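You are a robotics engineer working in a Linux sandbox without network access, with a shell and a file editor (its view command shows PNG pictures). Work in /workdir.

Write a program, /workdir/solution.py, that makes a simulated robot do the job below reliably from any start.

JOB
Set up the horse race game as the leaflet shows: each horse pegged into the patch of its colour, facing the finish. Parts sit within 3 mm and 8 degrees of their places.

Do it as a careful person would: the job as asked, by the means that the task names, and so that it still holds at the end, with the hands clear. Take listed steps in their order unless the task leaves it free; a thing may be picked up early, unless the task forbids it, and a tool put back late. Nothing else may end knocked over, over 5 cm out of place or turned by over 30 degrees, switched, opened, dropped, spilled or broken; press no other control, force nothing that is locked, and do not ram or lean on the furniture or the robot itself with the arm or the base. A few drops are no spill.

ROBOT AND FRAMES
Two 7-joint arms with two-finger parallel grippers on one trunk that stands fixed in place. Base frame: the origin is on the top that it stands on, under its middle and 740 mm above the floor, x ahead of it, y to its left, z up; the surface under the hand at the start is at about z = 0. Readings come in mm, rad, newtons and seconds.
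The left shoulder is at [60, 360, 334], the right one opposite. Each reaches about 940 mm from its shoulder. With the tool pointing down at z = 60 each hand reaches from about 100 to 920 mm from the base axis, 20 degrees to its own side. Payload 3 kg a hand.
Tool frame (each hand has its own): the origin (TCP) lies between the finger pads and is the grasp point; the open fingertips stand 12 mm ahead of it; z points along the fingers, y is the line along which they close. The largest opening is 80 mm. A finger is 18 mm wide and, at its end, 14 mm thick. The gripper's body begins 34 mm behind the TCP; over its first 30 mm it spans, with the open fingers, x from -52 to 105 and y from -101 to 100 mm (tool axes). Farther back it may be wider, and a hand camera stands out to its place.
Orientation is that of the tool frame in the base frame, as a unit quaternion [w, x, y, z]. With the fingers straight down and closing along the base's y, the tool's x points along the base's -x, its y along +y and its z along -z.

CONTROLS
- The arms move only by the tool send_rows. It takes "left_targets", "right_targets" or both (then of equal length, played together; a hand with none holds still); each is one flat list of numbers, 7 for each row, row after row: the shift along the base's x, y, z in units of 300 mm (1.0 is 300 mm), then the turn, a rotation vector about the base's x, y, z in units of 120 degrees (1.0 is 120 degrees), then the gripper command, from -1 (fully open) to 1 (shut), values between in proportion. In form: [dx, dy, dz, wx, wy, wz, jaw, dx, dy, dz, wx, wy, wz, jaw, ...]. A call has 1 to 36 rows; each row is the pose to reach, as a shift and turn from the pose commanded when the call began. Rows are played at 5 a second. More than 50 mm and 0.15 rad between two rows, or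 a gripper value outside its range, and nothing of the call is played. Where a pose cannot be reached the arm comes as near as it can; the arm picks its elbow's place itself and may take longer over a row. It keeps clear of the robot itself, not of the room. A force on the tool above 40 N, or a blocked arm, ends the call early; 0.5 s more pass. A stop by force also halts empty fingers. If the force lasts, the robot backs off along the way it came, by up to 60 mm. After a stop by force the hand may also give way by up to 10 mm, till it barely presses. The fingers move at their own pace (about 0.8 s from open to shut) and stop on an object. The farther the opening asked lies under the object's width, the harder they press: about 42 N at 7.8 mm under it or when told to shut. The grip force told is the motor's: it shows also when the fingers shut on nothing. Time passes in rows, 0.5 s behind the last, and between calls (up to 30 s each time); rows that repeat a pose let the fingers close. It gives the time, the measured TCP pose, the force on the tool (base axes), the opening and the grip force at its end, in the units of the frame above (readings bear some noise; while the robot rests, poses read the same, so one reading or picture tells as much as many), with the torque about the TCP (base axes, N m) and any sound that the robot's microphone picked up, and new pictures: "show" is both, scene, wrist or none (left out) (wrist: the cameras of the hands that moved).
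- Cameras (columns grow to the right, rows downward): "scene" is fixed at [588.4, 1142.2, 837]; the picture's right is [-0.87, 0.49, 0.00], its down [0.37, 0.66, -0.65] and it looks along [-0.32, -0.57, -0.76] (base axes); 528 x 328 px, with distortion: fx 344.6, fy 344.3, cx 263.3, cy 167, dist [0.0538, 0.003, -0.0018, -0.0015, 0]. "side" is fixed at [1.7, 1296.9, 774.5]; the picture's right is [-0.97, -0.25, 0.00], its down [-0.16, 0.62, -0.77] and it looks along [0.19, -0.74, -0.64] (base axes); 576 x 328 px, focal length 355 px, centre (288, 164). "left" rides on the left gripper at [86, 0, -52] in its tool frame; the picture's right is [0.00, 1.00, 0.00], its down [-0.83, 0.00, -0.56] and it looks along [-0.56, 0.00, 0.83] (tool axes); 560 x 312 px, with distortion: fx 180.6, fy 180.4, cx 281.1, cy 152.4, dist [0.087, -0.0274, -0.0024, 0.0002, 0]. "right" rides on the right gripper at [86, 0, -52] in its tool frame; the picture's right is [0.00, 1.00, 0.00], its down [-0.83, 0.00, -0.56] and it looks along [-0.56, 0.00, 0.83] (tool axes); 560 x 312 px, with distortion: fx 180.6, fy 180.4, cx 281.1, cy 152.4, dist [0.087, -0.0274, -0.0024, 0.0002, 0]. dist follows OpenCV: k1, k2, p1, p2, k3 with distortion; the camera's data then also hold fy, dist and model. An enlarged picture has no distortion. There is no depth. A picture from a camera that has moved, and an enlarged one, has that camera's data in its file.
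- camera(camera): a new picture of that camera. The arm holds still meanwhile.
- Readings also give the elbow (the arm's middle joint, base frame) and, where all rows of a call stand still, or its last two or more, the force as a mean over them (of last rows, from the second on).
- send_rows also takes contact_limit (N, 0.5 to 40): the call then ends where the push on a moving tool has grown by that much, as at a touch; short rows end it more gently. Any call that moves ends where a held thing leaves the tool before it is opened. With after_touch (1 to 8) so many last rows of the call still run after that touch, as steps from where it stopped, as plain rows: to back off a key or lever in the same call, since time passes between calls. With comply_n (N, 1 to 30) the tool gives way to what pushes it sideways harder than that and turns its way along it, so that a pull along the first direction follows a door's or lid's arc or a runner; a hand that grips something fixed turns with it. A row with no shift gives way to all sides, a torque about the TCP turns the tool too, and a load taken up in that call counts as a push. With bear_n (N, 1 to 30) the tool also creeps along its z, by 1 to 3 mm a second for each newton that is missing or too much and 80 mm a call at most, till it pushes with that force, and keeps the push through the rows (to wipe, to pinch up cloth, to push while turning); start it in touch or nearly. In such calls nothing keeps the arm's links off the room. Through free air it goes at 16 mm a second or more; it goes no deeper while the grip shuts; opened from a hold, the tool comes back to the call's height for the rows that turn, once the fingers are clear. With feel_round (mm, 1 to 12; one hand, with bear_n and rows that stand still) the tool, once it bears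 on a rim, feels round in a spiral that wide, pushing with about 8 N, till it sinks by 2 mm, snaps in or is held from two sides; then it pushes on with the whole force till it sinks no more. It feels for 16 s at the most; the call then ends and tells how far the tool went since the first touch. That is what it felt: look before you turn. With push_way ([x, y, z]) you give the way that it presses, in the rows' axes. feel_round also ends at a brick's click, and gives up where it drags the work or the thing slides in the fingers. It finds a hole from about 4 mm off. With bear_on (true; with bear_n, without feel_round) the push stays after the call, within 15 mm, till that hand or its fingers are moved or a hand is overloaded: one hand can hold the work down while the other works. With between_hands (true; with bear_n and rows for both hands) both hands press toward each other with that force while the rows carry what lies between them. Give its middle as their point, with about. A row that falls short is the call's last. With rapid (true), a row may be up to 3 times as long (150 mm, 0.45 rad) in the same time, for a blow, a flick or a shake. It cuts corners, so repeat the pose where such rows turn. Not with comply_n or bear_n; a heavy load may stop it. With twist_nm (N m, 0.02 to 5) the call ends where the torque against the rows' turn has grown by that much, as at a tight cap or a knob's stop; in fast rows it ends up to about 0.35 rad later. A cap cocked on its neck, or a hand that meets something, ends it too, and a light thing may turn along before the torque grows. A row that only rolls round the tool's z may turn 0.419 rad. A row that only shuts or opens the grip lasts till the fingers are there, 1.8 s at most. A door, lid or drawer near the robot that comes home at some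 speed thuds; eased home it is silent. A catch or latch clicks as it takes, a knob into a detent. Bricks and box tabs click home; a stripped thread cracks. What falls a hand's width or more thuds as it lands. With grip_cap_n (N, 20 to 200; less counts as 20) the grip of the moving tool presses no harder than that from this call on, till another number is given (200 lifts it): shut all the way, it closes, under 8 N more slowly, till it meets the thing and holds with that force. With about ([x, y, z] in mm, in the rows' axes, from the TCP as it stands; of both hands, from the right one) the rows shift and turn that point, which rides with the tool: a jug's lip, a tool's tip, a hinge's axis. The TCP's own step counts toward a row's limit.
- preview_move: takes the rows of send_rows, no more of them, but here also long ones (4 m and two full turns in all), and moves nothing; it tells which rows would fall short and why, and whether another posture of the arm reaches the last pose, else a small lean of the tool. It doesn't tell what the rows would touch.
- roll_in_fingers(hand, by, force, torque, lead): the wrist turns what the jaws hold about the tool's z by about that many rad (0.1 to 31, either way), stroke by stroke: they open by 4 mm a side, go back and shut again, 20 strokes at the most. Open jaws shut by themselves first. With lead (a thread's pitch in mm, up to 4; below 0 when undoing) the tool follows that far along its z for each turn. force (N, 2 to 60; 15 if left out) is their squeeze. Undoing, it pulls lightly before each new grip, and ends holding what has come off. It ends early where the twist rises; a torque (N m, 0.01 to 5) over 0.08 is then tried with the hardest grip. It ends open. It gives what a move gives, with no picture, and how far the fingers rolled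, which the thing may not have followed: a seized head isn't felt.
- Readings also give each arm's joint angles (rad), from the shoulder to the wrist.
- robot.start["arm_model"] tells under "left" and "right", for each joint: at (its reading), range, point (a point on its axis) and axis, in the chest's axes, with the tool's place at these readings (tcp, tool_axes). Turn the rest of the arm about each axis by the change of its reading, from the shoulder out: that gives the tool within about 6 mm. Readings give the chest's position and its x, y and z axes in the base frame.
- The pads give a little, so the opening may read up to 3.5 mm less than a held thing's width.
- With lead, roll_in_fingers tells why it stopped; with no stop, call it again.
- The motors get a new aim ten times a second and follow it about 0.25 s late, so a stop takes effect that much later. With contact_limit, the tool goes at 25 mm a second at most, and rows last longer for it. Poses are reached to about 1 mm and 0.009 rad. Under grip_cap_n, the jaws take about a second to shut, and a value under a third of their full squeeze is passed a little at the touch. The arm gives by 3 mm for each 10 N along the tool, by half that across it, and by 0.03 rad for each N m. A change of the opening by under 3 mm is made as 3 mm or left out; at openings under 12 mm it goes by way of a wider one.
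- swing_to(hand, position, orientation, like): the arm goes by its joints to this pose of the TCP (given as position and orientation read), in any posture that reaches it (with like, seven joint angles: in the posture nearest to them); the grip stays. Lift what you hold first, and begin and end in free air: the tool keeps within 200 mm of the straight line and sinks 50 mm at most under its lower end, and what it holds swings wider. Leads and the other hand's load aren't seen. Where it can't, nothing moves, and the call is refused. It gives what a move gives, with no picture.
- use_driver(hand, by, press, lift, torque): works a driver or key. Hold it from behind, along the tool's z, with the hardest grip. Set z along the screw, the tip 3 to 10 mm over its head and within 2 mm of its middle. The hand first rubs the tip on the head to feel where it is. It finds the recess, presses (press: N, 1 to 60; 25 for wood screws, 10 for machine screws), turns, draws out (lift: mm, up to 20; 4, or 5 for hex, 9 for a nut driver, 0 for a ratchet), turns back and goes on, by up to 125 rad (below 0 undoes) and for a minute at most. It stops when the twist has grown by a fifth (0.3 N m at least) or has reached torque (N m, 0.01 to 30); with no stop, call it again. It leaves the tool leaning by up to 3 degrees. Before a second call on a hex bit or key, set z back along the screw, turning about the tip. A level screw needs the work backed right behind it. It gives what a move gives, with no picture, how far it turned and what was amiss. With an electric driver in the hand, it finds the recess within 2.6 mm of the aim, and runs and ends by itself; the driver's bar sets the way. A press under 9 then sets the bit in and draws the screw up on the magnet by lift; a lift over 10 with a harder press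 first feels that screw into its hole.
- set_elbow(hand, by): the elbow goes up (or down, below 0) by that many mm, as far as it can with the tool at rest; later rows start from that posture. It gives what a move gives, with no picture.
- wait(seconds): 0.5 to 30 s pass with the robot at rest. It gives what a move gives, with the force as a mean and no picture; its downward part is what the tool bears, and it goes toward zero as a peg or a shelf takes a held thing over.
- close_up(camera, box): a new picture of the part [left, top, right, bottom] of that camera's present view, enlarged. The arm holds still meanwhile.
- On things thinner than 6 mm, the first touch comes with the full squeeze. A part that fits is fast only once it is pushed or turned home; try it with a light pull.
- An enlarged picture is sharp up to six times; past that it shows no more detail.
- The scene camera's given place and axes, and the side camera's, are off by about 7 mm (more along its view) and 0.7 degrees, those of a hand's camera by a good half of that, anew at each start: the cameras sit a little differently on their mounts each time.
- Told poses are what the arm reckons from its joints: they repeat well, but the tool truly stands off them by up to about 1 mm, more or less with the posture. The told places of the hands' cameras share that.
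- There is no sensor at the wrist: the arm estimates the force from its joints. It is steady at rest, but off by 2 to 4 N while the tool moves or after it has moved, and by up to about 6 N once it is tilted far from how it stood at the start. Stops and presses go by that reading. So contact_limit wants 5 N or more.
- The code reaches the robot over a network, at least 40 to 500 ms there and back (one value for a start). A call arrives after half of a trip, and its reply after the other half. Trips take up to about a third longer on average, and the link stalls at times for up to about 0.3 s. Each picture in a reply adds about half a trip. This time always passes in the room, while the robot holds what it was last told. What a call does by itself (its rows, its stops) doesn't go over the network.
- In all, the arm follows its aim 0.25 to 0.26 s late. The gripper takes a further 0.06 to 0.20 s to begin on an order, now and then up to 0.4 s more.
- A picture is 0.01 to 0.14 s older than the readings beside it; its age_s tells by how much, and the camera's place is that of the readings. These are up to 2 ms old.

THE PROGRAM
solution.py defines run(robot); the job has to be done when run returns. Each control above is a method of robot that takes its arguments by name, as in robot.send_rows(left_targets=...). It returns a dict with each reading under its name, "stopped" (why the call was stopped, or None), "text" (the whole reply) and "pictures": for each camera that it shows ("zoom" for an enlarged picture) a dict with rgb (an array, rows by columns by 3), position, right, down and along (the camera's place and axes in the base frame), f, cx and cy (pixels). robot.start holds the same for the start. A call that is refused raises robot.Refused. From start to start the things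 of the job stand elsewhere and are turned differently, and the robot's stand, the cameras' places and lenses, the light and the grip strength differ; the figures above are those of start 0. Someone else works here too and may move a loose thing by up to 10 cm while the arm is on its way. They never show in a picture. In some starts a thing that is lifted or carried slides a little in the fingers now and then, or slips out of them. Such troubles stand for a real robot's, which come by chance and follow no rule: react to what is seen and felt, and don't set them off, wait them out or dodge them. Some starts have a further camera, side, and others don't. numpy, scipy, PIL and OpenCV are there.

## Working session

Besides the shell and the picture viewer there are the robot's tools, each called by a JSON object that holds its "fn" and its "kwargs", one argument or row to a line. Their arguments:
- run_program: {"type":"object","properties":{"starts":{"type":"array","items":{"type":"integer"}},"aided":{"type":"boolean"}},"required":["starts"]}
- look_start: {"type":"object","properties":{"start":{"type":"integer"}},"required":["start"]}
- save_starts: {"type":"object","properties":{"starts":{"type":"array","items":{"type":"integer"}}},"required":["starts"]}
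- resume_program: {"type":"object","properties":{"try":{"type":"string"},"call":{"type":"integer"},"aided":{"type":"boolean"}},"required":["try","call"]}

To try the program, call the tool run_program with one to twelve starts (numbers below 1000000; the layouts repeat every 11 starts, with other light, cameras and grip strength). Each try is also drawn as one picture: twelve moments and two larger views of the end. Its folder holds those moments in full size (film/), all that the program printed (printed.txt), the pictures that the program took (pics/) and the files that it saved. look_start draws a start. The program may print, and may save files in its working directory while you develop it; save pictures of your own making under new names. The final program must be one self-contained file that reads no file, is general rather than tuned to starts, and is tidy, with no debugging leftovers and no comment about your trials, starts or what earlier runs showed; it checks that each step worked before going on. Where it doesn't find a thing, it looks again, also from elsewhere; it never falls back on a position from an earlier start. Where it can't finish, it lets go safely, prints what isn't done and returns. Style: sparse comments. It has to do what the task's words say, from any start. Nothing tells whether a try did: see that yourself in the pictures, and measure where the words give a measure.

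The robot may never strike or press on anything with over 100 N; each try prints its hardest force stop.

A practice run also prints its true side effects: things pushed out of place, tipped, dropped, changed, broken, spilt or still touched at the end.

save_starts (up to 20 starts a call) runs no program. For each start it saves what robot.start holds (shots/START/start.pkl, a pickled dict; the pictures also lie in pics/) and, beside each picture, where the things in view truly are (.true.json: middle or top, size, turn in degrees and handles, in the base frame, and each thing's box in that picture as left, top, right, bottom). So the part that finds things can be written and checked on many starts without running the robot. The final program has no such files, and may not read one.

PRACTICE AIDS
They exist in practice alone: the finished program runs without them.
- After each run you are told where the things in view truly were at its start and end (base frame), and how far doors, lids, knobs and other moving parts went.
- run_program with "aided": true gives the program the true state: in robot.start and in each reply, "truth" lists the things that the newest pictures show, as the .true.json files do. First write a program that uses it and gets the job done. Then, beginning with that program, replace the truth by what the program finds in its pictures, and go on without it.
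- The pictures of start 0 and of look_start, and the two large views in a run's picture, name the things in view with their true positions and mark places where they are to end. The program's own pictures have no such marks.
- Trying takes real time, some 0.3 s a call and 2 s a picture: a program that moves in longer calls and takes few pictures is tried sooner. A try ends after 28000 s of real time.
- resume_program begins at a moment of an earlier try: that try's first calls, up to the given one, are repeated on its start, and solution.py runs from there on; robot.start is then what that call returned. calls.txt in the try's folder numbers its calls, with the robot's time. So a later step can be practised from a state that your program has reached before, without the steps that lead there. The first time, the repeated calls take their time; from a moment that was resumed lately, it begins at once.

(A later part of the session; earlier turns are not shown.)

```bash
cd /workdir && cat src/d2_matching.py src/g_finding.py
```

```text
# ---------------------------------------------------------------- finding things by their colours

# Hue and its tolerance in degrees, least and most saturation.
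HUES = {"red": (1, 10, .38, 2), "orange": (21.5, 5.5, .56, 2), "wood": (33, 6, .27, .72), "yellow": (43.5, 6, .56, 2),
        "gold": (39, 10, .62, 2), "green": (128, 25, .2, 2), "blue": (222, 16, .33, 2), "purple": (273, 20, .22, 2)}
PLAN_LEVEL, UNSEEN = 20, .25


def ramp(value, start, end):
    return np.clip((value - start) / (end - start), 0, 1)


def disc(radius):
    return cv2.getStructuringElement(cv2.MORPH_ELLIPSE, (2 * int(max(1, round(radius))) + 1,) * 2)


def grain(image, scale):
    """Edges as a field of vectors at twice their angle, so that a dark and a light side count alike."""
    image = image.reshape(*image.shape[:2], -1)
    slope = (np.gradient(image, axis=0) + 1j * np.gradient(image, axis=1)) ** 2
    field = slope.mean(2) / (np.abs(slope).mean(2) + scale ** 2)
    return np.dstack([field.real, field.imag]).astype(np.float32)


class Plan:
    """A picture laid flat on a level plane, as a map for each colour."""

    def __init__(self, view, lo, hi, step, blockers=(), known=()):
        self.view, self.lo, self.step, self.known, self.maps = view, np.array(lo, float), step, known, {}
        xs, ys = (np.arange(a, b, step) for a, b in zip(lo, hi))
        X = lattice(xs, ys, [PLAN_LEVEL]).reshape(len(xs), len(ys), 3)
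        uv = view.project(X)
        self.rgb = view.sample(view.rgb, uv)
        self.hue, self.saturation, self.value = cv2.split(cv2.cvtColor(self.rgb, cv2.COLOR_RGB2HSV))
        ground = view.eye + (X[::2, ::2] - view.eye) * (view.eye[2] - 4) / (view.eye[2] - PLAN_LEVEL)
        self.seen = cv2.resize(view.shows(ground, blockers).astype(np.float32), self.hue.shape[::-1])
        self.grain = grain(view.sample(view.tone, uv), .07) * self.seen[..., None]

    def cells(self, X):
        eye = self.view.eye
        flat = eye + (X - eye) * ((eye[2] - PLAN_LEVEL) / np.maximum(eye[2] - X[..., 2:], 20))
        return np.rint((flat[..., :2] - self.lo) / self.step).astype(int)

    def likeness(self, colour):
        if colour in HUES:
            hue, tolerance, least, most = HUES[colour]
            off = (self.hue - hue + 180) % 360 - 180
            return (np.exp(-np.abs(off / tolerance) ** 3 / 2) * ramp(self.saturation, least - .1, least + .1)
                    * ramp(self.saturation, most + .08, most - .08) * ramp(self.value, 15, 35))
        level = self.rgb[..., 1].clip(0, 255)
        ground = cv2.medianBlur(level.astype(np.uint8), int(75 / self.step) | 1)
        contrast = (level + 5) / (ground + 5.0)
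        return (ramp(contrast, 1.12, 1.45) if colour == "white" else ramp(contrast, .72, .48)) * ramp(self.saturation, .38, .24)

    def map(self, colour):
        """How like the colour each cell is, leaving out what the known things account for."""
        if colour not in self.maps:
            taken = np.zeros(self.hue.shape, np.uint8)
            for thing in self.known:
                cells = self.cells(apply(thing.T, thing.shape.skin[thing.colours == colour]))
                cells = cells[((cells >= 0) & (cells < taken.shape)).all(1)]
                taken[cells[:, 0], cells[:, 1]] = 1
            taken = cv2.dilate(taken, disc(6 / self.step))
            self.maps[colour] = (self.likeness(colour) * (1 - taken) * self.seen).astype(np.float32)
        return self.maps[colour]

    def cut(self, image, corner, size):
        offset = np.float32([[1, 0, -corner[1]], [0, 1, -corner[0]]])
        return cv2.warpAffine(image, offset, (int(size[1]), int(size[0])), flags=cv2.INTER_NEAREST)

    def scores(self, thing, T, reach):
        """How well the thing's colours and its outline fit, for each shift of T by up to reach cells."""
        shape, eye = thing.shape, apply(inv(T), self.view.eye)
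        front = np.flatnonzero(shape.normals @ (eye - shape.centre) > 0)
        front = front[np.argsort(shape.skin[front] @ (eye - shape.centre))]
        cells, border = self.cells(apply(T, shape.skin[front])), 3
        corner = cells.min(0) - border
        cells, size = cells - corner, cells.max(0) - corner + border + 1
        nearest = np.full(size, -1)
        nearest[cells[:, 0], cells[:, 1]] = front
        body = cv2.morphologyEx((nearest >= 0).astype(np.float32), cv2.MORPH_CLOSE, disc(1))
        surround, palette = cv2.dilate(body, disc(border)) - body, thing.palette[nearest]
        weight = (nearest >= 0) * (palette >= 0) * (.25 + (shape.normals[nearest] @ T[2, :3]).clip(0))
        outline = grain(cv2.GaussianBlur(body, (3, 3), 0), .4)
        window = corner - reach, size + 2 * reach
        colours, unseen = 0, UNSEEN * (1 - self.cut(self.seen, *window))
        for index, colour in enumerate(thing.shades):
            stencil = weight * (palette == index) / (weight.sum() + 1e-6) - (colour == thing.colour) * .6 * surround / surround.sum()
            colours += cv2.matchTemplate(self.cut(self.map(colour), *window) + unseen, stencil.astype(np.float32), cv2.TM_CCORR)
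        edges = cv2.matchTemplate(self.cut(self.grain, *window), outline, cv2.TM_CCORR)
        return np.array([colours, edges / np.linalg.norm(outline, axis=2).sum()])

    def worth(self, centre, radius):
        """How much the picture tells of a place: the share that it shows, times its sharpness there."""
        cells = int(radius / self.step) + 1
        share = self.cut(self.seen, self.cells(centre) - cells, (2 * cells, 2 * cells)).mean()
        return share * min(2.5, self.view.f / np.linalg.norm(centre - self.view.eye))

    def peaks(self, thing):
        """Spots where the thing's colour stands out in a streak of about its size."""
        _, width, length = np.sort(thing.shape.hi - thing.shape.lo) / (2 * self.step)
        image = cv2.resize(self.map(thing.colour), None, fx=.5, fy=.5, interpolation=cv2.INTER_AREA)
        half, blur, best = int(max(.5 * length, 1.2 * width)) + 2, width / 6 + .5, 0
        u, v = np.mgrid[-half:half + 1, -half:half + 1]
        for a in np.linspace(0, np.pi, int(4 + .6 * length / blur), endpoint=False):
            along, across = u * np.cos(a) + v * np.sin(a), v * np.cos(a) - u * np.sin(a)
            middle, flanks = (np.exp(-((np.abs(across) - aside) / blur) ** 2 / 2) * (np.abs(along) < .42 * length)
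                              for aside in (0, .75 * width + 1.5))
            kernel = middle / middle.sum() - flanks / flanks.sum()
            best = np.maximum(best, cv2.filter2D(image, -1, kernel, borderType=cv2.BORDER_CONSTANT))
        cells = np.argwhere((best == cv2.dilate(best, np.ones((7, 7)))) & (best > .07))
        return [(best[tuple(cell)], self.lo + (2 * cell + .5) * self.step) for cell in cells]


Find = namedtuple("Find", "score T")


def resting_poses(shape, floors):
    """The ways in which a shape may rest on floors at these heights, with its middle over the origin."""
    poses = []
    for tilt, period in shape.stances.items():
        T = turn("x", tilt) @ shift(*-shape.centre)
        T = shift(z=-apply(T, shape.skin)[:, 2].min()) @ T
        heights = floors + [floor - PEG for floor in floors if floor and not tilt and shape is not BEAM]
        count = max(1, round(period / min(15, 4.5 + 600 / shape.size)))
        poses += [shift(z=z) @ turn("z", period * (k / count - .5)) @ T for z in heights for k in range(count)]
    return poses


def telling(plans, shape, centre, count):
    """The plans that tell most about a place, with their weights."""
    ranked = sorted(((plan.worth(centre, shape.size / 3), plan) for plan in plans), key=lambda pair: -pair[0])
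    used = [pair for pair in ranked[:count] if pair[0] > .3 * ranked[0][0]]
    return [(worth / sum(worth for worth, _ in used), plan) for worth, plan in used]


def is_borne(shape, T, floors):
    """Whether a thing at T rests on the table or on one of the floors, without being sunk into one."""
    X = apply(T, shape.hull)
    gap = clearance(floors, X)
    return gap[shape.hull[:, 2] > -.5].min() > -3.5 and (X[:, 2].min() < 3 or gap[X[:, 2] < X[:, 2].min() + 1].min() < 1.5)


def match(thing, plans, eye, spot, floors):
    """Poses at which the thing's colours fit round a spot seen from eye, the best first."""
    shape, step, centre = thing.shape, plans[0].step, np.append(spot, PLAN_LEVEL)
    used, reach, found = telling(plans, shape, centre, 2), int(max(20, .2 * shape.size) / step), []
    heights = {round(box.centre[2] + box.extent[2]) for box in floors if box.distance(centre) < .6 * shape.size}
    for T in resting_poses(shape, [0] + sorted(heights)[-1:]) if used else ():
        rise = (apply(T, shape.centre)[2] - PLAN_LEVEL) / (eye[2] - PLAN_LEVEL)
        T = shift(*spot + (eye[:2] - spot) * rise) @ T
        scores = sum(weight * np.tensordot([.5, 1.2], plan.scores(thing, T, reach), 1) for weight, plan in used)
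        best = np.array(np.unravel_index(scores.argmax(), scores.shape))
        found.append((scores.max(), shift(*(best - reach) * step) @ T))
    found.sort(key=lambda pair: -pair[0])
    return [pair for pair in found[:40] if not floors or is_borne(shape, pair[1], floors)]


def judge(thing, T, plans, blockers):
    """Fits the thing to the pictures from T on, and tells how well its edges and colours are borne out."""
    shape, edges, colours = thing.shape, 0, 0
    used = telling(plans, shape, apply(T, shape.centre), 3)
    spreads = [spread for spread in (6, 4, 2.5, 1.5, .8) if spread <= 1.5 * plans[0].step]
    T, _ = refine(shape, T, [plan.view for _, plan in used], on_level(shape, T), None, spreads, blockers, 250)
    for weight, plan in used:
        own, support = refine(shape, T, [plan.view], (1, 1, .5, .5, .5, 1), None, (.7, .4), blockers, 300)
        edges += weight * support
        colours += weight * plan.scores(thing, own, 1)[0].max()
    return Find(edges + .5 * colours, own if len(used) == 1 else T)


def search(thing, plans, floors=(), blockers=(), spots=5):
    """Where the thing may be, the likeliest place first."""
    shape, tried, rough = thing.shape, [], []
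    for plan in plans:
        plan.maps.pop(thing.colour, None)
    peaks = sorted(((*peak, plan.view.eye) for plan in plans for peak in plan.peaks(thing)), key=lambda peak: -peak[0])
    for strength, spot, eye in peaks:
        if len(tried) < spots and strength > .25 * peaks[0][0] and all(np.linalg.norm(spot - other) > max(16, .16 * shape.size) for other in tried):
            tried.append(spot)
            rough += match(thing, plans, eye, spot, floors)[:10]
    rough.sort(key=lambda pair: -pair[0])
    corners, starts = shape.corners(), []
    for score, T in rough:
        gaps = [np.abs(apply(T, corners) - apply(other, corners)).max() for other in starts]
        if score > .45 * rough[0][0] and min(gaps, default=99) > 8 and sum(np.linalg.norm(apply(T - other, shape.centre)) < 30 for other in starts) < 4:
            starts.append(T)
    return sorted((judge(thing, T, plans, blockers) for T in starts[:4 + spots]), key=lambda find: -find.score)
```

```bash
cd /workdir && cp -r src src_bak2 && cat dev/world.py dev/p1.py dev/both.sh dev/replay.py dev/rec.py dev/r2.py dev/g1.py dev/lib.py && ls; ls runs 2>/dev/null | tail -5
```

```text
exec(open('/workdir/dev/data.py').read())
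def world(s):
    d=data(s); c=Cell(Fake(d['start'])); tr=truths(d); get=lambda n:[t for t in tr if n in t['name']]
    b=get('board')[0]; c.board.T=shift(*b['centre'][:2],22)@turn('z',b['yaw'])
    t=get('leaflet')[0]; c.leaflet.T=shift(*t['centre'][:2],0)@turn('z',t['yaw']+90)@shift(-96.5)
    for k,n in zip(c.blocks,('horse block','fence block')): t=get(n)[0]; k.T=shift(*t['centre'][:2],20)@turn('z',t['yaw'])
    G=pickle.load(open('/workdir/dev/cache/G.pkl','rb'))[s]
    for p in c.parts:
        i=[i for i,g in enumerate(G) if p.name in g[0]][0]; T=G.pop(i)[2]; C=apply(T,p.shape.centre)
        T=min((shift(*C[:2])@turn('z',heading(T[:3,0]))@R for R in [shift(z=f-apply(turn('x',tl)@shift(*-p.shape.centre),p.shape.skin)[:,2].min())@turn('x',tl)@shift(*-p.shape.centre) for f in(0,10,22) for tl in list(p.shape.stances)+[-90,-87]]),key=lambda U:np.abs(U-T).sum())
        p.T=T; p.known=True
    for a in c.arms: a.q=a.rest; a.T=a.chain.frames(a.q)[0,6]
    c.surveyed=True
    return c
exec(open('/workdir/dev/show.py').read())
MORE=('h_planning',)
exec(open('/workdir/dev/world.py').read())
t0=time.time(); print([len(holds_of(s)) for s in GRIP_SPOTS],time.time()-t0)
for s in [int(a) for a in sys.argv[1:]]:
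    if s in(0,8,30): continue
    c=world(s); left=list(c.parts); print('start',s,c.board.T[:2,3]); T0=time.time()
    for n,G in SLOTS:
        p=[p for p in left if p.name==n][0]; left.remove(p); t0=time.time(); w=plan(c,p,c.board.T@G)
        if w[0]>6: print('  ',n,apply(p.T,p.shape.centre).round(),show(c,p,w),f'{time.time()-t0:.1f}s',flush=True)
        p.T=c.board.T@G
    print('   time',round(time.time()-T0))
#!/bin/sh
export OMP_NUM_THREADS=1 OPENBLAS_NUM_THREADS=1 OPENCV_FOR_THREADS_NUM=1
(python3 $1 0 1 2 3 4 5 6 > /tmp/a.txt 2>&1 & python3 $1 7 8 9 10 11 19 30 > /tmp/b.txt 2>&1; wait; cat /tmp/a.txt /tmp/b.txt) | sed 's/np.float[0-9]*//g; s/array//g'
# usage: exec; G=replay(run, hooks) runs the run's own program against its record
import sys,glob,pickle,os,time,numpy as np,cv2
np.set_printoptions(precision=2,suppress=True,linewidth=200)
sys.path.insert(0,'/workdir/dev')
class Done(BaseException): pass
class Replay:
    class Refused(Exception): pass
    def __init__(s,run,stop=10**9):
        s.dir=glob.glob(f'/workdir/runs/{run}*')[0]; s.f=open(s.dir+'/rec.pkl','rb'); s.start=pickle.load(s.f); s.n=0; s.stop=stop; s.truth=[]
    def __getattr__(s,name):
        def f(**k):
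            s.n+=1
            if s.n>s.stop: raise Done
            try: nm,kk,r=pickle.load(s.f)
            except EOFError: raise Done
            assert nm==name,(s.n,nm,name)
            if isinstance(r,str): raise s.Refused(r)
            s.truth=r.get('truth') or s.truth
            return dict(r,pictures={c:dict(p,rgb=cv2.imdecode(np.frombuffer(p['rgb'],np.uint8),1)) for c,p in r['pictures'].items()})
        return f
def program(R):
    G={'__name__':'sol'}; src=open(R.dir+'/solution.py').read().split('\n# DEV')[0]; exec(compile(src,'sol','exec'),G); return G
import sys,glob,json,time,pickle,os
ORDER='a_geometry b_shapes b2_models c_kinematics d_vision d2_matching g_finding e_motion f_cell h_planning i_survey j_job'.split()
LIBS=ORDER
exec(open('/workdir/dev/lib.py').read())
def records(run):
    f=open(glob.glob(f'/workdir/runs/{run}*/rec.pkl')[0],'rb'); o=[]
    try:
        while True: o.append(pickle.load(f))
    except (EOFError,pickle.UnpicklingError): pass
    return o
def decode(r):
    return dict(r,pictures={c:dict(p,rgb=cv2.imdecode(np.frombuffer(p['rgb'],np.uint8),1)) for c,p in r['pictures'].items()})
class Fake:
    Refused=Exception
    def __init__(s,start): s.start=start
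exec(open('/workdir/dev/replay.py').read())
R=Replay('015_start3',280); G=program(R); globals().update({k:v for k,v in G.items() if k[0]!='_'})
old=Arm.approach
def approach(a,q,up=0,back=0):
    try: old(a,q,up,back)
    except Halt:
        goal=a.moved(q,up,back); print(R.n,'FAILED',a.side,'from',a.q,a.T[:3,3],'to',q,goal)
        if goal is not None:
            S,P=a.surroundings(),a.outline(); nodes=[a.q,goal]+a.detours(goal); print(a.room(np.array(nodes),S,P))
            for j,n in enumerate(nodes):
                if j>1: print(j,n,a.chain.frames(n)[0,6,:3,3].round(),a.room(np.linspace(a.q,n,30),S,P).min().round(1),a.room(np.linspace(goal,n,30),S,P)[[0,1,2,3,5,8,12,16,20,25]].round())
        raise
Arm.approach=approach
try: G['run'](R)
except Done: pass
exec(open('/workdir/dev/rec.py').read())
SH={'horse':HORSE,'fence':FENCE,'cup':CUP,'post':POST,'beam':BEAM}
def mk(g):
    v=g['view']; T=v['told']
    V=View(dict(rgb=g['raw'],right=T[:3,0],down=T[:3,1],along=T[:3,2],position=T[:3,3],f=v['f'],cx=v['principal'][0],cy=v['principal'][1]),g['cast'],g['mount'])
    V.raw=g['raw']; V.blockers=[b.at(V.tool) for b in PALM[:3]+fingers(g['width'])]
    return V,SH[g['name'].split()[-1]],[Box(-h,h,T) for T,h in g['blockers']]
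if __name__=='__main__':
    D=pickle.load(open('/workdir/dev/cache/gauge015.pkl','rb')); ims=[]
    for g in D:
        if g['n'] in (83,87,198,201,203,538):
            V,sh,B=mk(g); print(g['n'],V.f); ims.append(draw(V,[(sh,V.tool@g['before' if g['n']==201 else 'after'])],1.3,B))
    save(ims,2)
import sys,glob,json,time,pickle,os
sys.path.insert(0,'/workdir/dev')
from util import load,gridimg,gam
for _f in LIBS if 'LIBS' in globals() else ('a_geometry','b_shapes','b2_models','c_kinematics','d_vision'):
    exec(compile(open(f'/workdir/src/{_f}.py').read(),_f,'exec'))
np.set_printoptions(precision=2,suppress=True,linewidth=200)
K=np.array([1,1,1,57.3,57.3,57.3])
def getview(path,mount=EYE,width=80):
    c=load(path); v=View(c,1,mount); v.raw=c['rgb']; v.blockers=[b.at(v.tool) for b in PALM[:3]+fingers(width)]; return v
def rectv(v,T,w,h,s):
    g=lattice((np.arange(int(h*s))+.5)/s-h/2,(np.arange(int(w*s))+.5)/s-w/2).reshape(int(h*s),int(w*s),2)
    X=apply(T,np.stack([g[...,1],0*g[...,0],-g[...,0]],-1)); uv=v.project(X).astype(np.float32)
    return cv2.remap(v.raw,uv[...,0],uv[...,1],cv2.INTER_CUBIC)
def draw(v,items,z=2,blockers=(),im=None):
    im=cv2.resize(gam(v.raw,.75),None,fx=z,fy=z,interpolation=cv2.INTER_CUBIC) if im is None else im
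    for shape,T in items:
        L=visible_lines(shape,T,v,blockers,3000)
        for u,s in zip(v.project(apply(T,L[0])),L[3]):
            cv2.circle(im,(int(((u[0]+.5)*z-.5)*16),int(((u[1]+.5)*z-.5)*16)),14 if z>1 else 8,(0,255,0) if s else (0,255,255),-1,cv2.LINE_AA,4)
    return im
def save(ims,cols,path='/workdir/dev/g.png'):
    H=max(i.shape[0] for i in ims); W=max(i.shape[1] for i in ims); o=[]
    for i in ims: c=np.zeros((H,W,3),np.uint8); c[:i.shape[0],:i.shape[1]]=i; o.append(c)
    while len(o)%cols: o.append(np.zeros_like(o[0]))
    cv2.imwrite(path,np.vstack([np.hstack(o[i:i+cols]) for i in range(0,len(o),cols)])[...,::-1])
dev
pics
runs
shots
solution.py
src
src_bak1
src_bak2
start0
014_start4
014_start6
014_start9
015_start3
016_start3
```

```bash
cd /workdir && cat dev/r1.py dev/r3.py dev/g2.py dev/data.py dev/show.py; ls runs/015_start3; cut -c1-200 runs/015_start3/log.txt | sed -n 1,110p
```

```text
exec(open('/workdir/dev/rec.py').read())
rows=[]
def gaps(c,a,q0,q,qo):
    o=[]
    body=a.other.body(qo)
    for qq in (q[None],np.linspace(q0,q,15)):
        fr=a.chain.frames(qq); balls=a.chain.balls(fr); X=apply(fr[:,6],hand_points(40,False))
        o+=[min(clearance(body,X,150).min(),(clearance(body,balls[:,UPPER_ARM:],200)-BALLS[UPPER_ARM:,4]).min()),
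            min(clearance(STAND,X,150).min(),(clearance(STAND,balls[:,UPPER_ARM+1:],200)-BALLS[UPPER_ARM+1:,4]).min()), a.room(qq,[],hand_points(40,False)).min() ]
    return np.array(o)
for run in sys.argv[1:]:
    R=records(run); c=Cell(Fake(R[0]))
    for n,(name,k,r) in enumerate(R[1:],1):
        if name=='swing_to':
            a=c.arms[k['hand']=='right']; q=np.array(k['like']); g=gaps(c,a,a.q,q,a.other.q)
            if isinstance(r,str) or g[:5].min()<25 and min(g[[0,1,3,4]])<50: print(n,'REF' if isinstance(r,str) else 'ok ',a.side[0],np.array(k['position']).round(),g.round(),q.round(1),'tr',a.travel(q).round(1))
        if name=='preview_move' and 'fall short' in r['text']: print('    ',r['text'][:330].replace('\n',' '))
        if not isinstance(r,str) and 'left_position' in r:
            for a in c.arms: a.read(r)
exec(open('/workdir/dev/replay.py').read())
from util import gam
R=Replay('015_start3',int(sys.argv[1])); G=program(R); globals().update({k:v for k,v in G.items() if k[0]!='_'})
out=[]; old=G['gauge']; init=View.__init__
def ini(s,pic,*a,**k): init(s,pic,*a,**k); s.raw=pic['rgb']
View.__init__=ini
def gauge(arm,view):
    h=arm.hold; old(arm,view); p=arm.load
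    t=min([t for t in R.truth if p.name in t['name']],key=lambda t:np.linalg.norm(p.centre-t['centre']),default=None)
    out.append(dict(n=R.n,name=p.name,raw=view.raw,view={k:v for k,v in view.__dict__.items() if k in('told','T','f','principal','tool')},cast=arm.cast,mount=arm.mount,width=arm.width,before=h,after=arm.hold,truth=t,
       blockers=[(b.T,b.half) for b in G['obstructions'](arm.cell,p)]))
G['gauge']=gauge
try: G['run'](R)
except Done: pass
pickle.dump(out,open('/workdir/dev/cache/gauge015.pkl','wb'))
__name__='x'
exec(open('/workdir/dev/g1.py').read())
D=pickle.load(open('/workdir/dev/cache/gauge015.pkl','rb')); nom=None; last=None; k=0
for g in D:
    V,sh,B=mk(g)
    if g['name']!=last or np.abs(g['before']-prev).max()>1e-6: nom=g['before']; k=0
    last=g['name']; prev=g['after']; k+=1
    if k>3: continue
    def fit(h,slack,spreads=(2.5,1.5,.8,.4)):
        T,s=refine(sh,V.tool@h,[V],slack,V.tool,spreads,B); h=inv(V.tool)@T
        d=(h-nom)[:3,3]; return f'{d[0]:5.1f}{d[2]:5.1f}{untwist(h@inv(nom))[4]*57.3:5.1f} {s:.2f} |'
    L=(5,.6,5,.8,8,.8); F=(1,.6,1,.8,.5,.8)
    print(g['n'],g['name'][:6].ljust(6),int(V.f),fit(nom,L),fit(nom,F),fit(nom,(.4,.6,.4,.8,.2,.8)),'slid',fit(shift(z=4)@nom,F),fit(shift(z=4)@nom,L),fit(turn('y',7)@nom,F),fit(turn('y',7)@nom,L))
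LIBS=('a_geometry','b_shapes','b2_models','c_kinematics','d_vision','e_motion','f_cell')+tuple(globals().get('MORE',()))
exec(open('/workdir/dev/lib.py').read())
RUNS={int(p.split('start')[1]):p for p in sorted(glob.glob('/workdir/runs/011_*')+glob.glob('/workdir/runs/012_*')+glob.glob('/workdir/runs/014_*')) if os.path.exists(p+'/data.pkl')}
def data(s): return pickle.load(open(RUNS[s]+'/data.pkl','rb'))
class Fake:
    Refused=Exception
    def __init__(s,start): s.start=start
def setarms(c,p):
    for a,q,T,w in zip(c.arms,p['q'],p['T'],p['w']): a.q,a.T,a.width=q,T,w
def mkview(c,p):
    setarms(c,p)
    if p['side'] is None:
        v=View(p['pic'],colour_cast(p['pic']['rgb']),EYE,STAND+c.arms[0].body()+c.arms[1].body())
    else:
        a=c.arms[p['side']=='right']; v=View(p['pic'],colour_cast(a.lens['rgb']),EYE if a.mount is None else a.mount); v.blockers=a.blockers(v.tool)
    v.raw=p['pic']['rgb']; v.side=p['side']; return v
def truths(d):
    o={}
    for t in d['truth'].values():
        if any(w in t['name'] for w in('horse','fence','post','cup','beam','race')): o[(t['name'],tuple(np.round(np.array(t['centre'])/8)))]=t
    return list(o.values())
def scene(s):
    d=data(s); c=Cell(Fake(d['start'])); tr=truths(d)
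    b=[t for t in tr if 'board' in t['name']][0]; B=shift(*b['centre'][:2],22)@turn('z',b['yaw'])
    f=f'/workdir/dev/cache/cal{s}.pkl'
    if not os.path.exists(f):
        o={}
        for a in c.arms:
            vs=[mkview(c,p) for p in d['cal'][a.side]]
            o[a.side]=calibrate(vs,B)[:2] if len(vs)>1 else (EYE,B)
        pickle.dump(o,open(f,'wb'))
    o=pickle.load(open(f,'rb'))
    for a in c.arms: a.mount=o[a.side][0]
    c.board.T=o['left' if B[1,3]>0 else 'right'][1]
    return d,c,tr,[mkview(c,p) for p in d['survey']]
def show(c,p,way):
    if not way[1]: return 'NO WAY'
    o=f'{way[0]:.1f}'
    for st in way[1]:
        if isinstance(st,Station):
            if st.T is None: continue
            o+=f' [{st.arm.side[0]} c{st.cost:.1f} tilt{angle(st.T[:3,2],-Z_AXIS):.0f} roll{np.degrees(np.arcsin(st.T[2,1])):.0f} at{inv(st.hold.T)[:3,3].round()} w{st.hold.width:.0f}+{st.opening-st.hold.width:.0f}]'
        else: o+=f' <meet {st.giver.chain.frames(st.giving)[0,6,:3,3].round()} w{st.hold.width:.0f}>'
    return o
calls.txt
film
film.png
log.txt
pics
printed.txt
rec.pkl
solution.py
   1    0.0    4    search board [(0.66, 340, 12, 11), (0.61, 327, 234, 11), (0.57, 340, 12, 11), (0.47, 330, 230, 11), (0.39, 351, -150, 11)]
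   2    0.0    9    search board [(0.87, 332, 47, 11), (0.87, 332, 47, 11), (0.57, 320, 42, 11), (0.49, 331, 48, 11), (0.38, 324, 81, 11)]
   2    0.0    9 glimpse 0.87 (array([332. ,  46.7]), -86)
  10   18.9   10 tour [array([331. , 343.1, 354.4])]
  10   18.9   13    search board [(1.03, 336, 36, 10), (1.03, 336, 36, 10), (1.03, 336, 36, 10), (0.49, 335, 37, 10), (0.47, 342, -59, 11)]
  10   18.9   13 board 1 [335.5  35.7  20.7] -86.1
  18   37.8   14 align left True [ 0.1  2.  -1.5  0.3 -0.2 -0.2] [333.9  36.6  20.7] -86.1
  31   63.9   15 align right True [-1.9 -5.3  8.2  0.1 -0.1  0.3] [332.7  36.5  20.8] -86.1
  74   96.7   18 tour [array([243.3,  54.5, 367.1]), array([423.2, -64.1, 345.5]), array([331.7, 207.9, 345.3]), array([ 373.2, -190.6,  366.5]), array([ 397.1, -128.7,  366.7]), array([331.2, -36.5, 
  74   96.7   18    search leaflet [(0.67, 543, 15, 44), (0.67, 543, 15, 44), (0.48, 535, 18, 44), (0.41, 554, 27, 44)]
  74   96.7   20    search block [(1.2, 325, 329, 10), (1.2, 325, 329, 10), (1.2, 325, 329, 10), (0.73, 308, 347, 10), (0.63, 332, -266, 10)]
  74   96.7   21    search block [(0.94, 322, -247, 10), (0.94, 322, -247, 10), (0.94, 322, -247, 10), (0.75, 309, 351, 10), (0.71, 364, 296, 10)]
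  74   96.7   27    search beam [(0.94, 354, -354, 13), (0.8, 304, -358, 13), (0.79, 357, -360, 8), (0.78, 389, -352, 13), (0.59, 306, -364, 8)]
  74   96.7   31    search post [(0.95, 414, -200, 58), (0.82, 414, -248, 58), (0.78, 413, -200, 68), (0.57, 414, -248, 68), (0.53, 205, 489, 8)]
  74   96.7   32    search cup [(0.74, 514, -275, 25), (0.57, 520, -278, 25), (0.55, 277, 512, 12), (0.54, 344, 167, 34), (0.51, 339, 166, 34)]
  74   96.7   44    search fence [(0.96, 314, -247, 30), (0.96, 314, -248, 30), (0.93, 224, -247, 30), (0.89, 110, -206, 20), (0.71, 93, -127, 20)]
  74   96.7   45    search purple horse [(1.1, 59, 175, 25), (0.78, 59, 175, 25), (0.51, 64, 178, 25), (0.43, 64, 177, 25)]
  74   96.7   47    search orange horse [(1.1, 498, 295, 25), (0.82, 498, 296, 25), (0.75, 498, 296, 25), (0.67, 495, 296, 25)]
  74   96.7   52    search black horse [(1.05, 438, 501, 25), (1.03, 438, 501, 25), (0.74, 439, 501, 25), (0.57, 440, 498, 25), (0.45, 64, 178, 25)]
  74   96.7   54    search red horse [(1.06, 214, 466, 25), (1.06, 214, 466, 25), (0.89, 214, 466, 25), (0.58, 219, 469, 25)]
  74   96.7   56    search blue horse [(1.08, 456, 277, 25), (0.79, 456, 276, 25), (0.77, 456, 275, 25), (0.55, 457, 285, 25), (0.46, 477, 287, 6)]
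  74   96.7   57    search yellow horse [(1.01, 279, 501, 25), (0.81, 279, 501, 25), (0.69, 280, 500, 25), (0.67, 278, 502, 25)]
  74   96.7   57 stock; missing [] True
  74   96.7   57 ===  yellow horse [-132.   18.    0.]
  74   96.7   58  plan yellow horse [279.4 501.2  24.7] 1.0 [l c0.8 tilt15 roll-0 at[ 0.  0. 22.] w10+14] [l c0.2 tilt15 roll0 at[ 0.  0. 22.] w10+7]
  74   96.7   58   pick
  79  136.1   58     fit inspect horse 0.68 [ 0.5  0.5 -0.1  0.   0.  -0.6] yaw 73.8 tilt 0.0 | true [-0.9  0.3  0.5] yaw 74.0 tilt 0
  80  139.6   58    rows l 4 [278.7 502.   31.8] F [ 0.6 -0.1 -0.6] w 24.0 None
  81  141.0   58    closed True 10.0 10
  83  142.3   58     fit gauge horse 0.77 [-0.  -0.2  0.4 -0.1  0.2 -0.1] yaw 73.9 tilt 0.2 | true [-1.2  0.5  0.6] yaw 74.0 tilt 0
  83  142.3   58  plan yellow horse [279.  501.7  84.5] 0.2 [l c0.2 tilt15 roll0 at[ 0.  0. 22.] w11+7]
  83  142.3   58   place
  85  147.0   58     fit gauge horse 0.80 [-0.4 -0.   0.4 -0.1  0.1  0. ] yaw -86.4 tilt 0.2 | true [-0.6 -0.7  1.3] yaw -86.0 tilt 0
  85  147.0   58     fit aim board 0.83 [ 0.8  0.3 -0.4  0.1  0.2  0. ] yaw -86.1 tilt 0.1 | true [-0.6 -0.8  1.6] yaw -86.0 tilt 0
  86  149.8   58    rows l 2 [342.2 168.9  62.3] F [-0.6 -1.4 -1. ] w 10.0 None
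  87  149.8   58     fit gauge horse 0.80 [ 0.6 -0.  -0.3  0.   0.6  0.1] yaw -85.9 tilt 0.6 | true [-0.8 -0.7  1.4] yaw -86.0 tilt 0
  87  149.8   58     fit aim board 0.85 [ 0.6  0.3 -0.3  0.1  0.3  0. ] yaw -86.1 tilt 0.0 | true [-0.4 -0.8  1.5] yaw -86.0 tilt 0
  88  152.0   58    rows l 7 [341.2 169.6  53.3] F [-0.2 -1.2  0.2] w 10.0 stopped in row 5 (left hand): the force on the tool changed 
  88  152.0   58    height 10.4 [-0.6  0.7 10.3]
  88  152.0   58    height 10.4 [-0.6  0.7 10.3]
  89  153.1   58    rows l 1 [341.8 168.6  61.7] F [ 0.9 -2.3 -0.6] w 10.0 None
  90  153.1   58     fit gauge horse 0.80 [ 0.1 -0.  -0.  -0.   0.1  0. ] yaw -86.4 tilt 0.2 | true [-0.5 -1.2  0.9] yaw -86.0 tilt 1
  90  153.1   58     fit aim board 0.85 [0.5 0.3 0.  0.  0.3 0. ] yaw -86.1 tilt 0.0 | true [-0.3 -0.8  1.2] yaw -86.0 tilt 0
  91  155.7   58    rows l 7 [341.4 169.5  43.9] F [-0.1 -0.7  0.9] w 10.0 stopped in row 7 (left hand): the force on the tool changed 
  91  155.7   58    height 0.9 [-0.2  0.5  0.9]
  91  155.7   58    height 0.9 [-0.2  0.5  0.9]
  94  158.2   59     fit inspect horse 0.69 [ 1.   0.1  0.1 -0.   0.1  0. ] yaw -86.1 tilt 0.2 | true [-0.7 -0.5  1.6] yaw -86.0 tilt 0
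  94  158.2   59 ===  blue horse [-68.  54.   0.]
  94  158.2   59  plan blue horse [456.2 276.6  24.7] 2.1 [l c1.3 tilt0 roll-0 at[10.  0. 28.] w10+14] [l c0.0 tilt0 roll0 at[10.  0. 28.] w10+7]
  94  158.2   59   pick
  97  164.1   59     fit inspect horse 0.67 [ 2.3  0.6  0.1 -0.  -0.   0.5] yaw 89.8 tilt 0.0 | true [-1.5 -0.2  0.3] yaw 90.0 tilt 0
  98  167.6   59    rows l 4 [458.1 287.5  38.3] F [-0.5 -0.7 -0.6] w 24.0 None
  99  168.9   59    closed True 10.0 10
 101  170.2   59     fit gauge horse 0.79 [-0.1 -0.   0.8 -0.7 -0.  -0.3] yaw 89.8 tilt 0.7 | true [-0.9  0.5  1.6] yaw 90.0 tilt 0
 101  170.2   59  plan blue horse [457.7 278.   83.2] 0.0 [l c0.0 tilt0 roll-0 at[10.  0. 29.] w11+7]
 101  170.2   59   place
 103  175.0   59     fit gauge horse 0.80 [-0.4 -0.1  0.4  0.1 -0.3  0.2] yaw -86.2 tilt 0.5 | true [-1.2  0.   1.8] yaw -86.0 tilt 1
 103  175.0   59     fit aim board 0.82 [ 0.8 -0.  -0.2  0.   0.2  0. ] yaw -86.1 tilt 0.1 | true [-0.6 -0.5  1.4] yaw -86.0 tilt 0
 104  177.8   59    rows l 2 [382.1  98.   69.1] F [ 1.2 -1.1 -0.4] w 10.0 None
 105  177.8   59     fit gauge horse 0.80 [ 0.2  0.1 -0.1 -0.   0.2 -0. ] yaw -86.2 tilt 0.3 | true [-1.2 -0.3  1.5] yaw -86.0 tilt 1
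 105  177.8   59     fit aim board 0.82 [ 0.9 -0.1 -0.1  0.   0.2 -0. ] yaw -86.1 tilt 0.1 | true [-0.7 -0.4  1.3] yaw -86.0 tilt 0
 106  180.6   59    rows l 7 [383.1  97.4  50.4] F [ 0.  -1.2 -0.1] w 10.0 stopped in row 7 (left hand): the force on the tool changed 
 106  180.6   59    height 0.3 [ 0.3 -0.2  0.3]
 106  180.6   59    height 0.3 [ 0.3 -0.2  0.3]
 109  183.1   60     fit inspect horse 0.78 [ 1.2 -0.3 -0.   0.  -0.1 -0.1] yaw -86.2 tilt 0.4 | true [-1.2  0.4  1.4] yaw -86.0 tilt 0
 109  183.1   60 ===  red horse [-132.   90.    0.]
 109  183.1   60  plan red horse [214.3 465.6  24.6] 2.0 [l c2.0 tilt0 roll-0 at[ 0.  0. 22.] w10+14] [l c0.0 tilt0 roll0 at[ 0.  0. 22.] w10+7]
 109  183.1   60   pick
 110  184.9   60 HALT in pick the left arm has no way there
 110  184.9   60  plan red horse [214.3 465.6  24.6] 2.0 [l c1.7 tilt15 roll-0 at[ 0.  0. 22.] w10+14] [l c0.4 tilt15 roll0 at[ 0.  0. 22.] w10+7]
 110  184.9   60   pick
 114  191.3   60     fit inspect horse 0.80 [-0.  -0.7 -0.5 -0.  -0.  -0.4] yaw -81.0 tilt 0.1 | true [-0.3  0.1  0.8] yaw -81.0 tilt 0
 115  194.8   60    rows l 4 [213.9 464.2  31.7] F [ 0.7  0.7 -0.4] w 24.0 None
 116  195.9   60    closed True 10.0 10
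 118  197.2   60     fit gauge horse 0.77 [ 0.2 -0.3  0.7  0.  -0.2  0.1] yaw -81.3 tilt 0.6 | true [-1.   0.5  1.4] yaw -81.0 tilt 1
 118  197.2   60  plan red horse [214.  465.2  83.7] 0.3 [l c0.3 tilt15 roll0 at[ 0.  0. 23.] w11+7]
 118  197.2   60   place
 119  197.2   61   REFUSED swing_to left [406.  712.  237.6] it found no way there; nothing moved
 123  206.7   61     fit gauge horse 0.78 [-0.3 -0.   0.2  0.  -0.1  0. ] yaw -86.2 tilt 0.5 | true [-0.7  0.9  1.5] yaw -86.0 tilt 1
 123  206.7   61     fit aim board 0.75 [ 0.7 -0.6 -0.5  0.   0.2  0.1] yaw -86.0 tilt 0.1 | true [-0.5  0.1  1.7] yaw -86.0 tilt 0
 124  209.6   61    rows l 2 [413.7 174.   62.3] F [ 0.1  0.1 -0.8] w 10.0 None
 125  209.6   61     fit gauge horse 0.73 [ 0.1  0.  -0.1 -0.1 -0.1  0.1] yaw -86.2 tilt 0.2 | true [-0.4  0.7  1.7] yaw -86.0 tilt 0
 125  209.6   61     fit aim board 0.70 [ 0.5 -0.4 -0.3  0.1  0.3  0. ] yaw -86.1 tilt 0.1 | true [-0.3 -0.1  1.5] yaw -86.0 tilt 0
 126  212.4   61    rows l 7 [413.3 173.2  43.5] F [ 0.1  0.  -0.7] w 10.0 stopped in row 7 (left hand): the force on the tool changed 
 126  212.4   61    height 0.2 [-0.2 -0.3  0.2]
 126  212.4   61    height 0.2 [-0.2 -0.3  0.2]
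 129  214.9   61     fit inspect horse 0.78 [ 0.8 -0.4 -0.   0.   0.   0.4] yaw -85.7 tilt 0.3 | true [-1.3  0.2  1.2] yaw -86.0 tilt 0
 129  214.9   61 ===  black horse [-68. -90.   0.]
 129  214.9   61  plan black horse [438.1 501.5  24.7] 0.3 [l c0.1 tilt15 roll0 at[ 0.  0. 22.] w10+14] [l c0.2 tilt15 roll0 at[ 0.  0. 22.] w10+7]
 129  214.9   61   pick
 132  220.1   61     fit inspect horse 0.67 [ 1.4  3.5 -0.3 -0.1 -0.  -0.8] yaw -157.8 tilt 0.1 | true [-1.5 -1.   0.6] yaw -158.0 tilt 0
 133  223.7   61    rows l 4 [438.2 504.3  31.6] F [-0.7  0.3 -0.8] w 24.0 None
 134  224.8   61    closed True 10.0 10
 136  226.1   61     fit gauge horse 0.77 [-0.1 -0.2  0.8 -0.  -0.5 -0.1] yaw -157.5 tilt 0.6 | true [-0.7 -0.1  1.7] yaw -157.0 tilt 0
 136  226.1   61  plan black horse [438.5 504.9  83.2] 0.2 [l c0.2 tilt15 roll0 at[ 0.  0. 23.] w11+7]
 136  226.1   61   place
 139  232.4   62     fit gauge horse 0.74 [-0.1  0.   0.1 -0.2  0.1  0. ] yaw -86.4 tilt 0.3 | true [-0.4 -0.   2. ] yaw -86.0 tilt 0
 139  232.4   62     fit aim board 0.85 [ 1.   0.2 -0.   0.1  0.2  0. ] yaw -86.1 tilt 0.1 | true [-0.8 -0.7  1.2] yaw -86.0 tilt 0
 140  235.2   62    rows l 2 [237.8  97.6  62.4] F [ 0.2 -2.1 -0.8] w 10.0 None
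 141  235.2   62     fit gauge horse 0.74 [ 0.6 -0.  -0.2  0.1  0.6  0.1] yaw -86.0 tilt 0.6 | true [-1.  -0.5  1.1] yaw -86.0 tilt 0
 141  235.2   62     fit aim board 0.87 [ 1.   0.1 -0.   0.1  0.2  0. ] yaw -86.1 tilt 0.1 | true [-0.8 -0.6  1.2] yaw -86.0 tilt 0
 142  237.4   62    rows l 7 [238.7  97.3  52.6] F [ 0.  -1.3  0.5] w 10.0 stopped in row 5 (left hand): the force on the tool changed 
 142  237.4   62    height 9.9 [ 0.6 -0.   9.8]
 142  237.4   62    height 9.9 [ 0.6 -0.   9.8]
 143  238.5   62    rows l 1 [238.   97.9  62.1] F [ 0.6 -1.9 -0.5] w 10.0 None
 144  238.5   62     fit gauge horse 0.74 [ 0.2 -0.  -0.1  0.1  0.4  0. ] yaw -86.0 tilt 0.4 | true [-0.7 -0.9  1.4] yaw -86.0 tilt 0
 144  238.5   62     fit aim board 0.86 [0.9 0.1 0.1 0.1 0.1 0. ] yaw -86.1 tilt 0.2 | true [-0.7 -0.6  1.1] yaw -86.0 tilt 0
 145  240.6   62    rows l 7 [238.9  96.8  53.4] F [ 0.3 -1.1 -0.3] w 10.0 stopped in row 5 (left hand): the force on the tool changed 
 145  240.6   62    height 10.6 [ 0.4 -0.5 10.6]
 145  240.6   62    height 10.6 [ 0.4 -0.5 10.6]
```

View /workdir/start0/pics/000_scene.png

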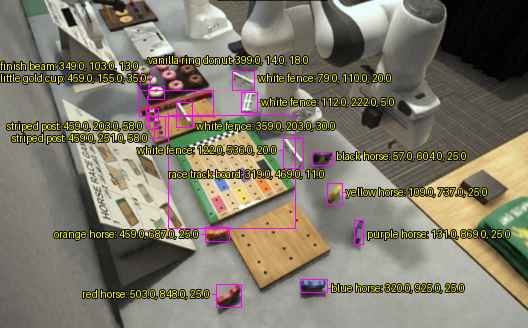

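```bash
cd /workdir && cut -c1-260 runs/016_start3/printed.txt | head -50; grep -n "=== \|height\|HALT\|HUNT\|inspect beam" runs/015_start3/log.txt | awk '!seen[$2 $5 $6]++' | cut -c1-170 | sed -n 22,90p
```

```text
174: 178  277.1   64    height 10.6 [ 0.1 -0.8 10.6]
176: 179  278.5   64 HALT in place the black horse did not go in
185: 184  285.3   64    height 0.6 [-0.1  0.1  0.5]
188: 187  287.9   64 ===  orange horse [-132.  -54.    0.]
203: 204  319.6   66    height 4.1 [-0.2  0.5  4. ]
205: 205  321.2   66    height 3.9 [-0.2  0.2  3.7]
210: 208  325.2   66    height 3.7 [-0.2  0.1  3.7]
212: 209  326.7   66    height 4.0 [-0.2 -0.   3.8]
217: 212  330.1   66    height 12.8 [ 0.5  0.7 12.7]
223: 215  333.2   66    height 9.8 [1.3 0.5 9.7]
229: 218  336.4   66    height 12.4 [ 0.6 -0.3 12.3]
235: 221  339.5   66    height 13.0 [ 1.3  0.4 12.7]
237: 222  340.8   66 HALT in place the orange horse did not go in
246: 227  347.5   66    height 3.2 [-0.4  0.   3.1]
248: 228  349.2   66    height 3.1 [-0.4 -0.2  3. ]
253: 231  353.2   67    height 3.0 [0.1 0.3 3. ]
255: 232  354.8   67    height 2.9 [-0.   0.2  2.9]
260: 235  358.3   67    height 12.3 [-0.   0.4 12.2]
266: 238  361.4   67    height 12.2 [ 0.1  0.8 12. ]
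272: 241  364.5   67    height 11.7 [-0.1  0.7 11.7]
278: 244  367.6   67    height 11.9 [-0.   0.1 11.7]
280: 245  368.9   67 HALT in place the orange horse did not go in
289: 250  375.8   67    height 2.7 [-0.4 -0.   2.6]
291: 251  377.4   67    height 2.6 [-0.3 -0.1  2.5]
296: 254  380.9   67    height 12.4 [ 1.2  1.3 12.2]
302: 257  384.0   68    height 12.3 [ 0.1 -0.1 12.2]
308: 260  387.1   68    height 11.5 [ 0.4  0.8 11.3]
314: 263  390.2   68    height 12.1 [ 0.4  0.6 12. ]
320: 266  393.4   68    height 12.0 [ 0.3  0.4 11.9]
322: 267  394.7   68 HALT in place the orange horse did not go in
331: 272  402.1   68    height 1.8 [-0.3 -0.3  1.7]
334: 275  404.5   68 ===  purple horse [-68. -18.   0.]
337: 276  406.3   69 HALT in pick the right arm has no way there
340: 277  408.2   70 HALT in pick the right arm has no way there
343: 278  410.1   71 HALT in pick the right arm has no way there
358: 292  433.5   72    height 9.1 [0.3 0.1 9.1]
364: 295  437.4   73    height -0.4 [ 0.5 -0.5 -0.4]
367: 298  439.8   73 ===  fence [-104.  122.    0.]
384: 319  476.4   75    height 9.2 [0.4 0.1 8.9]
390: 322  480.4   75    height 0.4 [ 0.3  0.2 -0.2]
393: 325  482.8   75 ===  fence [ 24. 122.   0.]
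408: 337  501.2   76    height 9.6 [ 1.  -0.2  9.6]
414: 340  504.5   77    height 9.8 [0.1 0.5 9.4]
420: 343  507.8   77    height 10.5 [-0.6  0.5 10.3]
426: 346  511.0   77    height 10.1 [ 0.1  0.  10. ]
432: 349  514.3   77    height 9.5 [ 0.7 -0.7  9.1]
438: 352  517.7   77    height 10.7 [ 0.3 -0.7 10.7]
440: 353  519.0   77 HALT in place the fence did not go in
449: 358  525.5   77    height 9.0 [0.4 0.2 8.8]
455: 361  528.9   77    height 8.6 [-0.1  0.6  8.2]
461: 364  532.2   78    height 10.6 [ 0.3 -0.1 10.5]
467: 367  535.5   78    height 10.2 [ 0.4 -0.4 10. ]
473: 370  539.3   78    height 0.6 [ 0.4 -0.7  0.2]
476: 373  541.8   78 ===  fence [-104. -122.    0.]
496: 397  578.3   80    height 0.6 [-0.3  0.1  0.2]
499: 400  580.7   80 ===  fence [  24. -122.    0.]
506: 409  589.0   81 HALT in pick the left arm has no way there
513: 420  602.1   82 HALT in pick the left arm has no way there
519: 427  609.6   83 HALT in pick the left arm has no way there
525: 434  614.5   84 HALT in pick the left arm has no way there
533: 445  627.5   85 HALT in pick the left arm has no way there
545: 463  654.1   86 HALT in pick the left arm has no way there
546: 463  654.1   86 ===  cup [158.  18.   0.]
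561: 479  687.6   88    height -0.0 [-0.1  0.1 -0.1]
564: 482  690.1   88 ===  post [116. 122.   0.]
579: 494  715.2   94    height -1.5 [ 0.6 -0.6 -1.5]
582: 497  718.3   94 ===  post [ 116. -122.    0.]
597: 513  755.0  100    height -0.8 [-0.1 -0.5 -0.9]
600: 516  757.9  100 ===  beam [116.   0.  76.]
```

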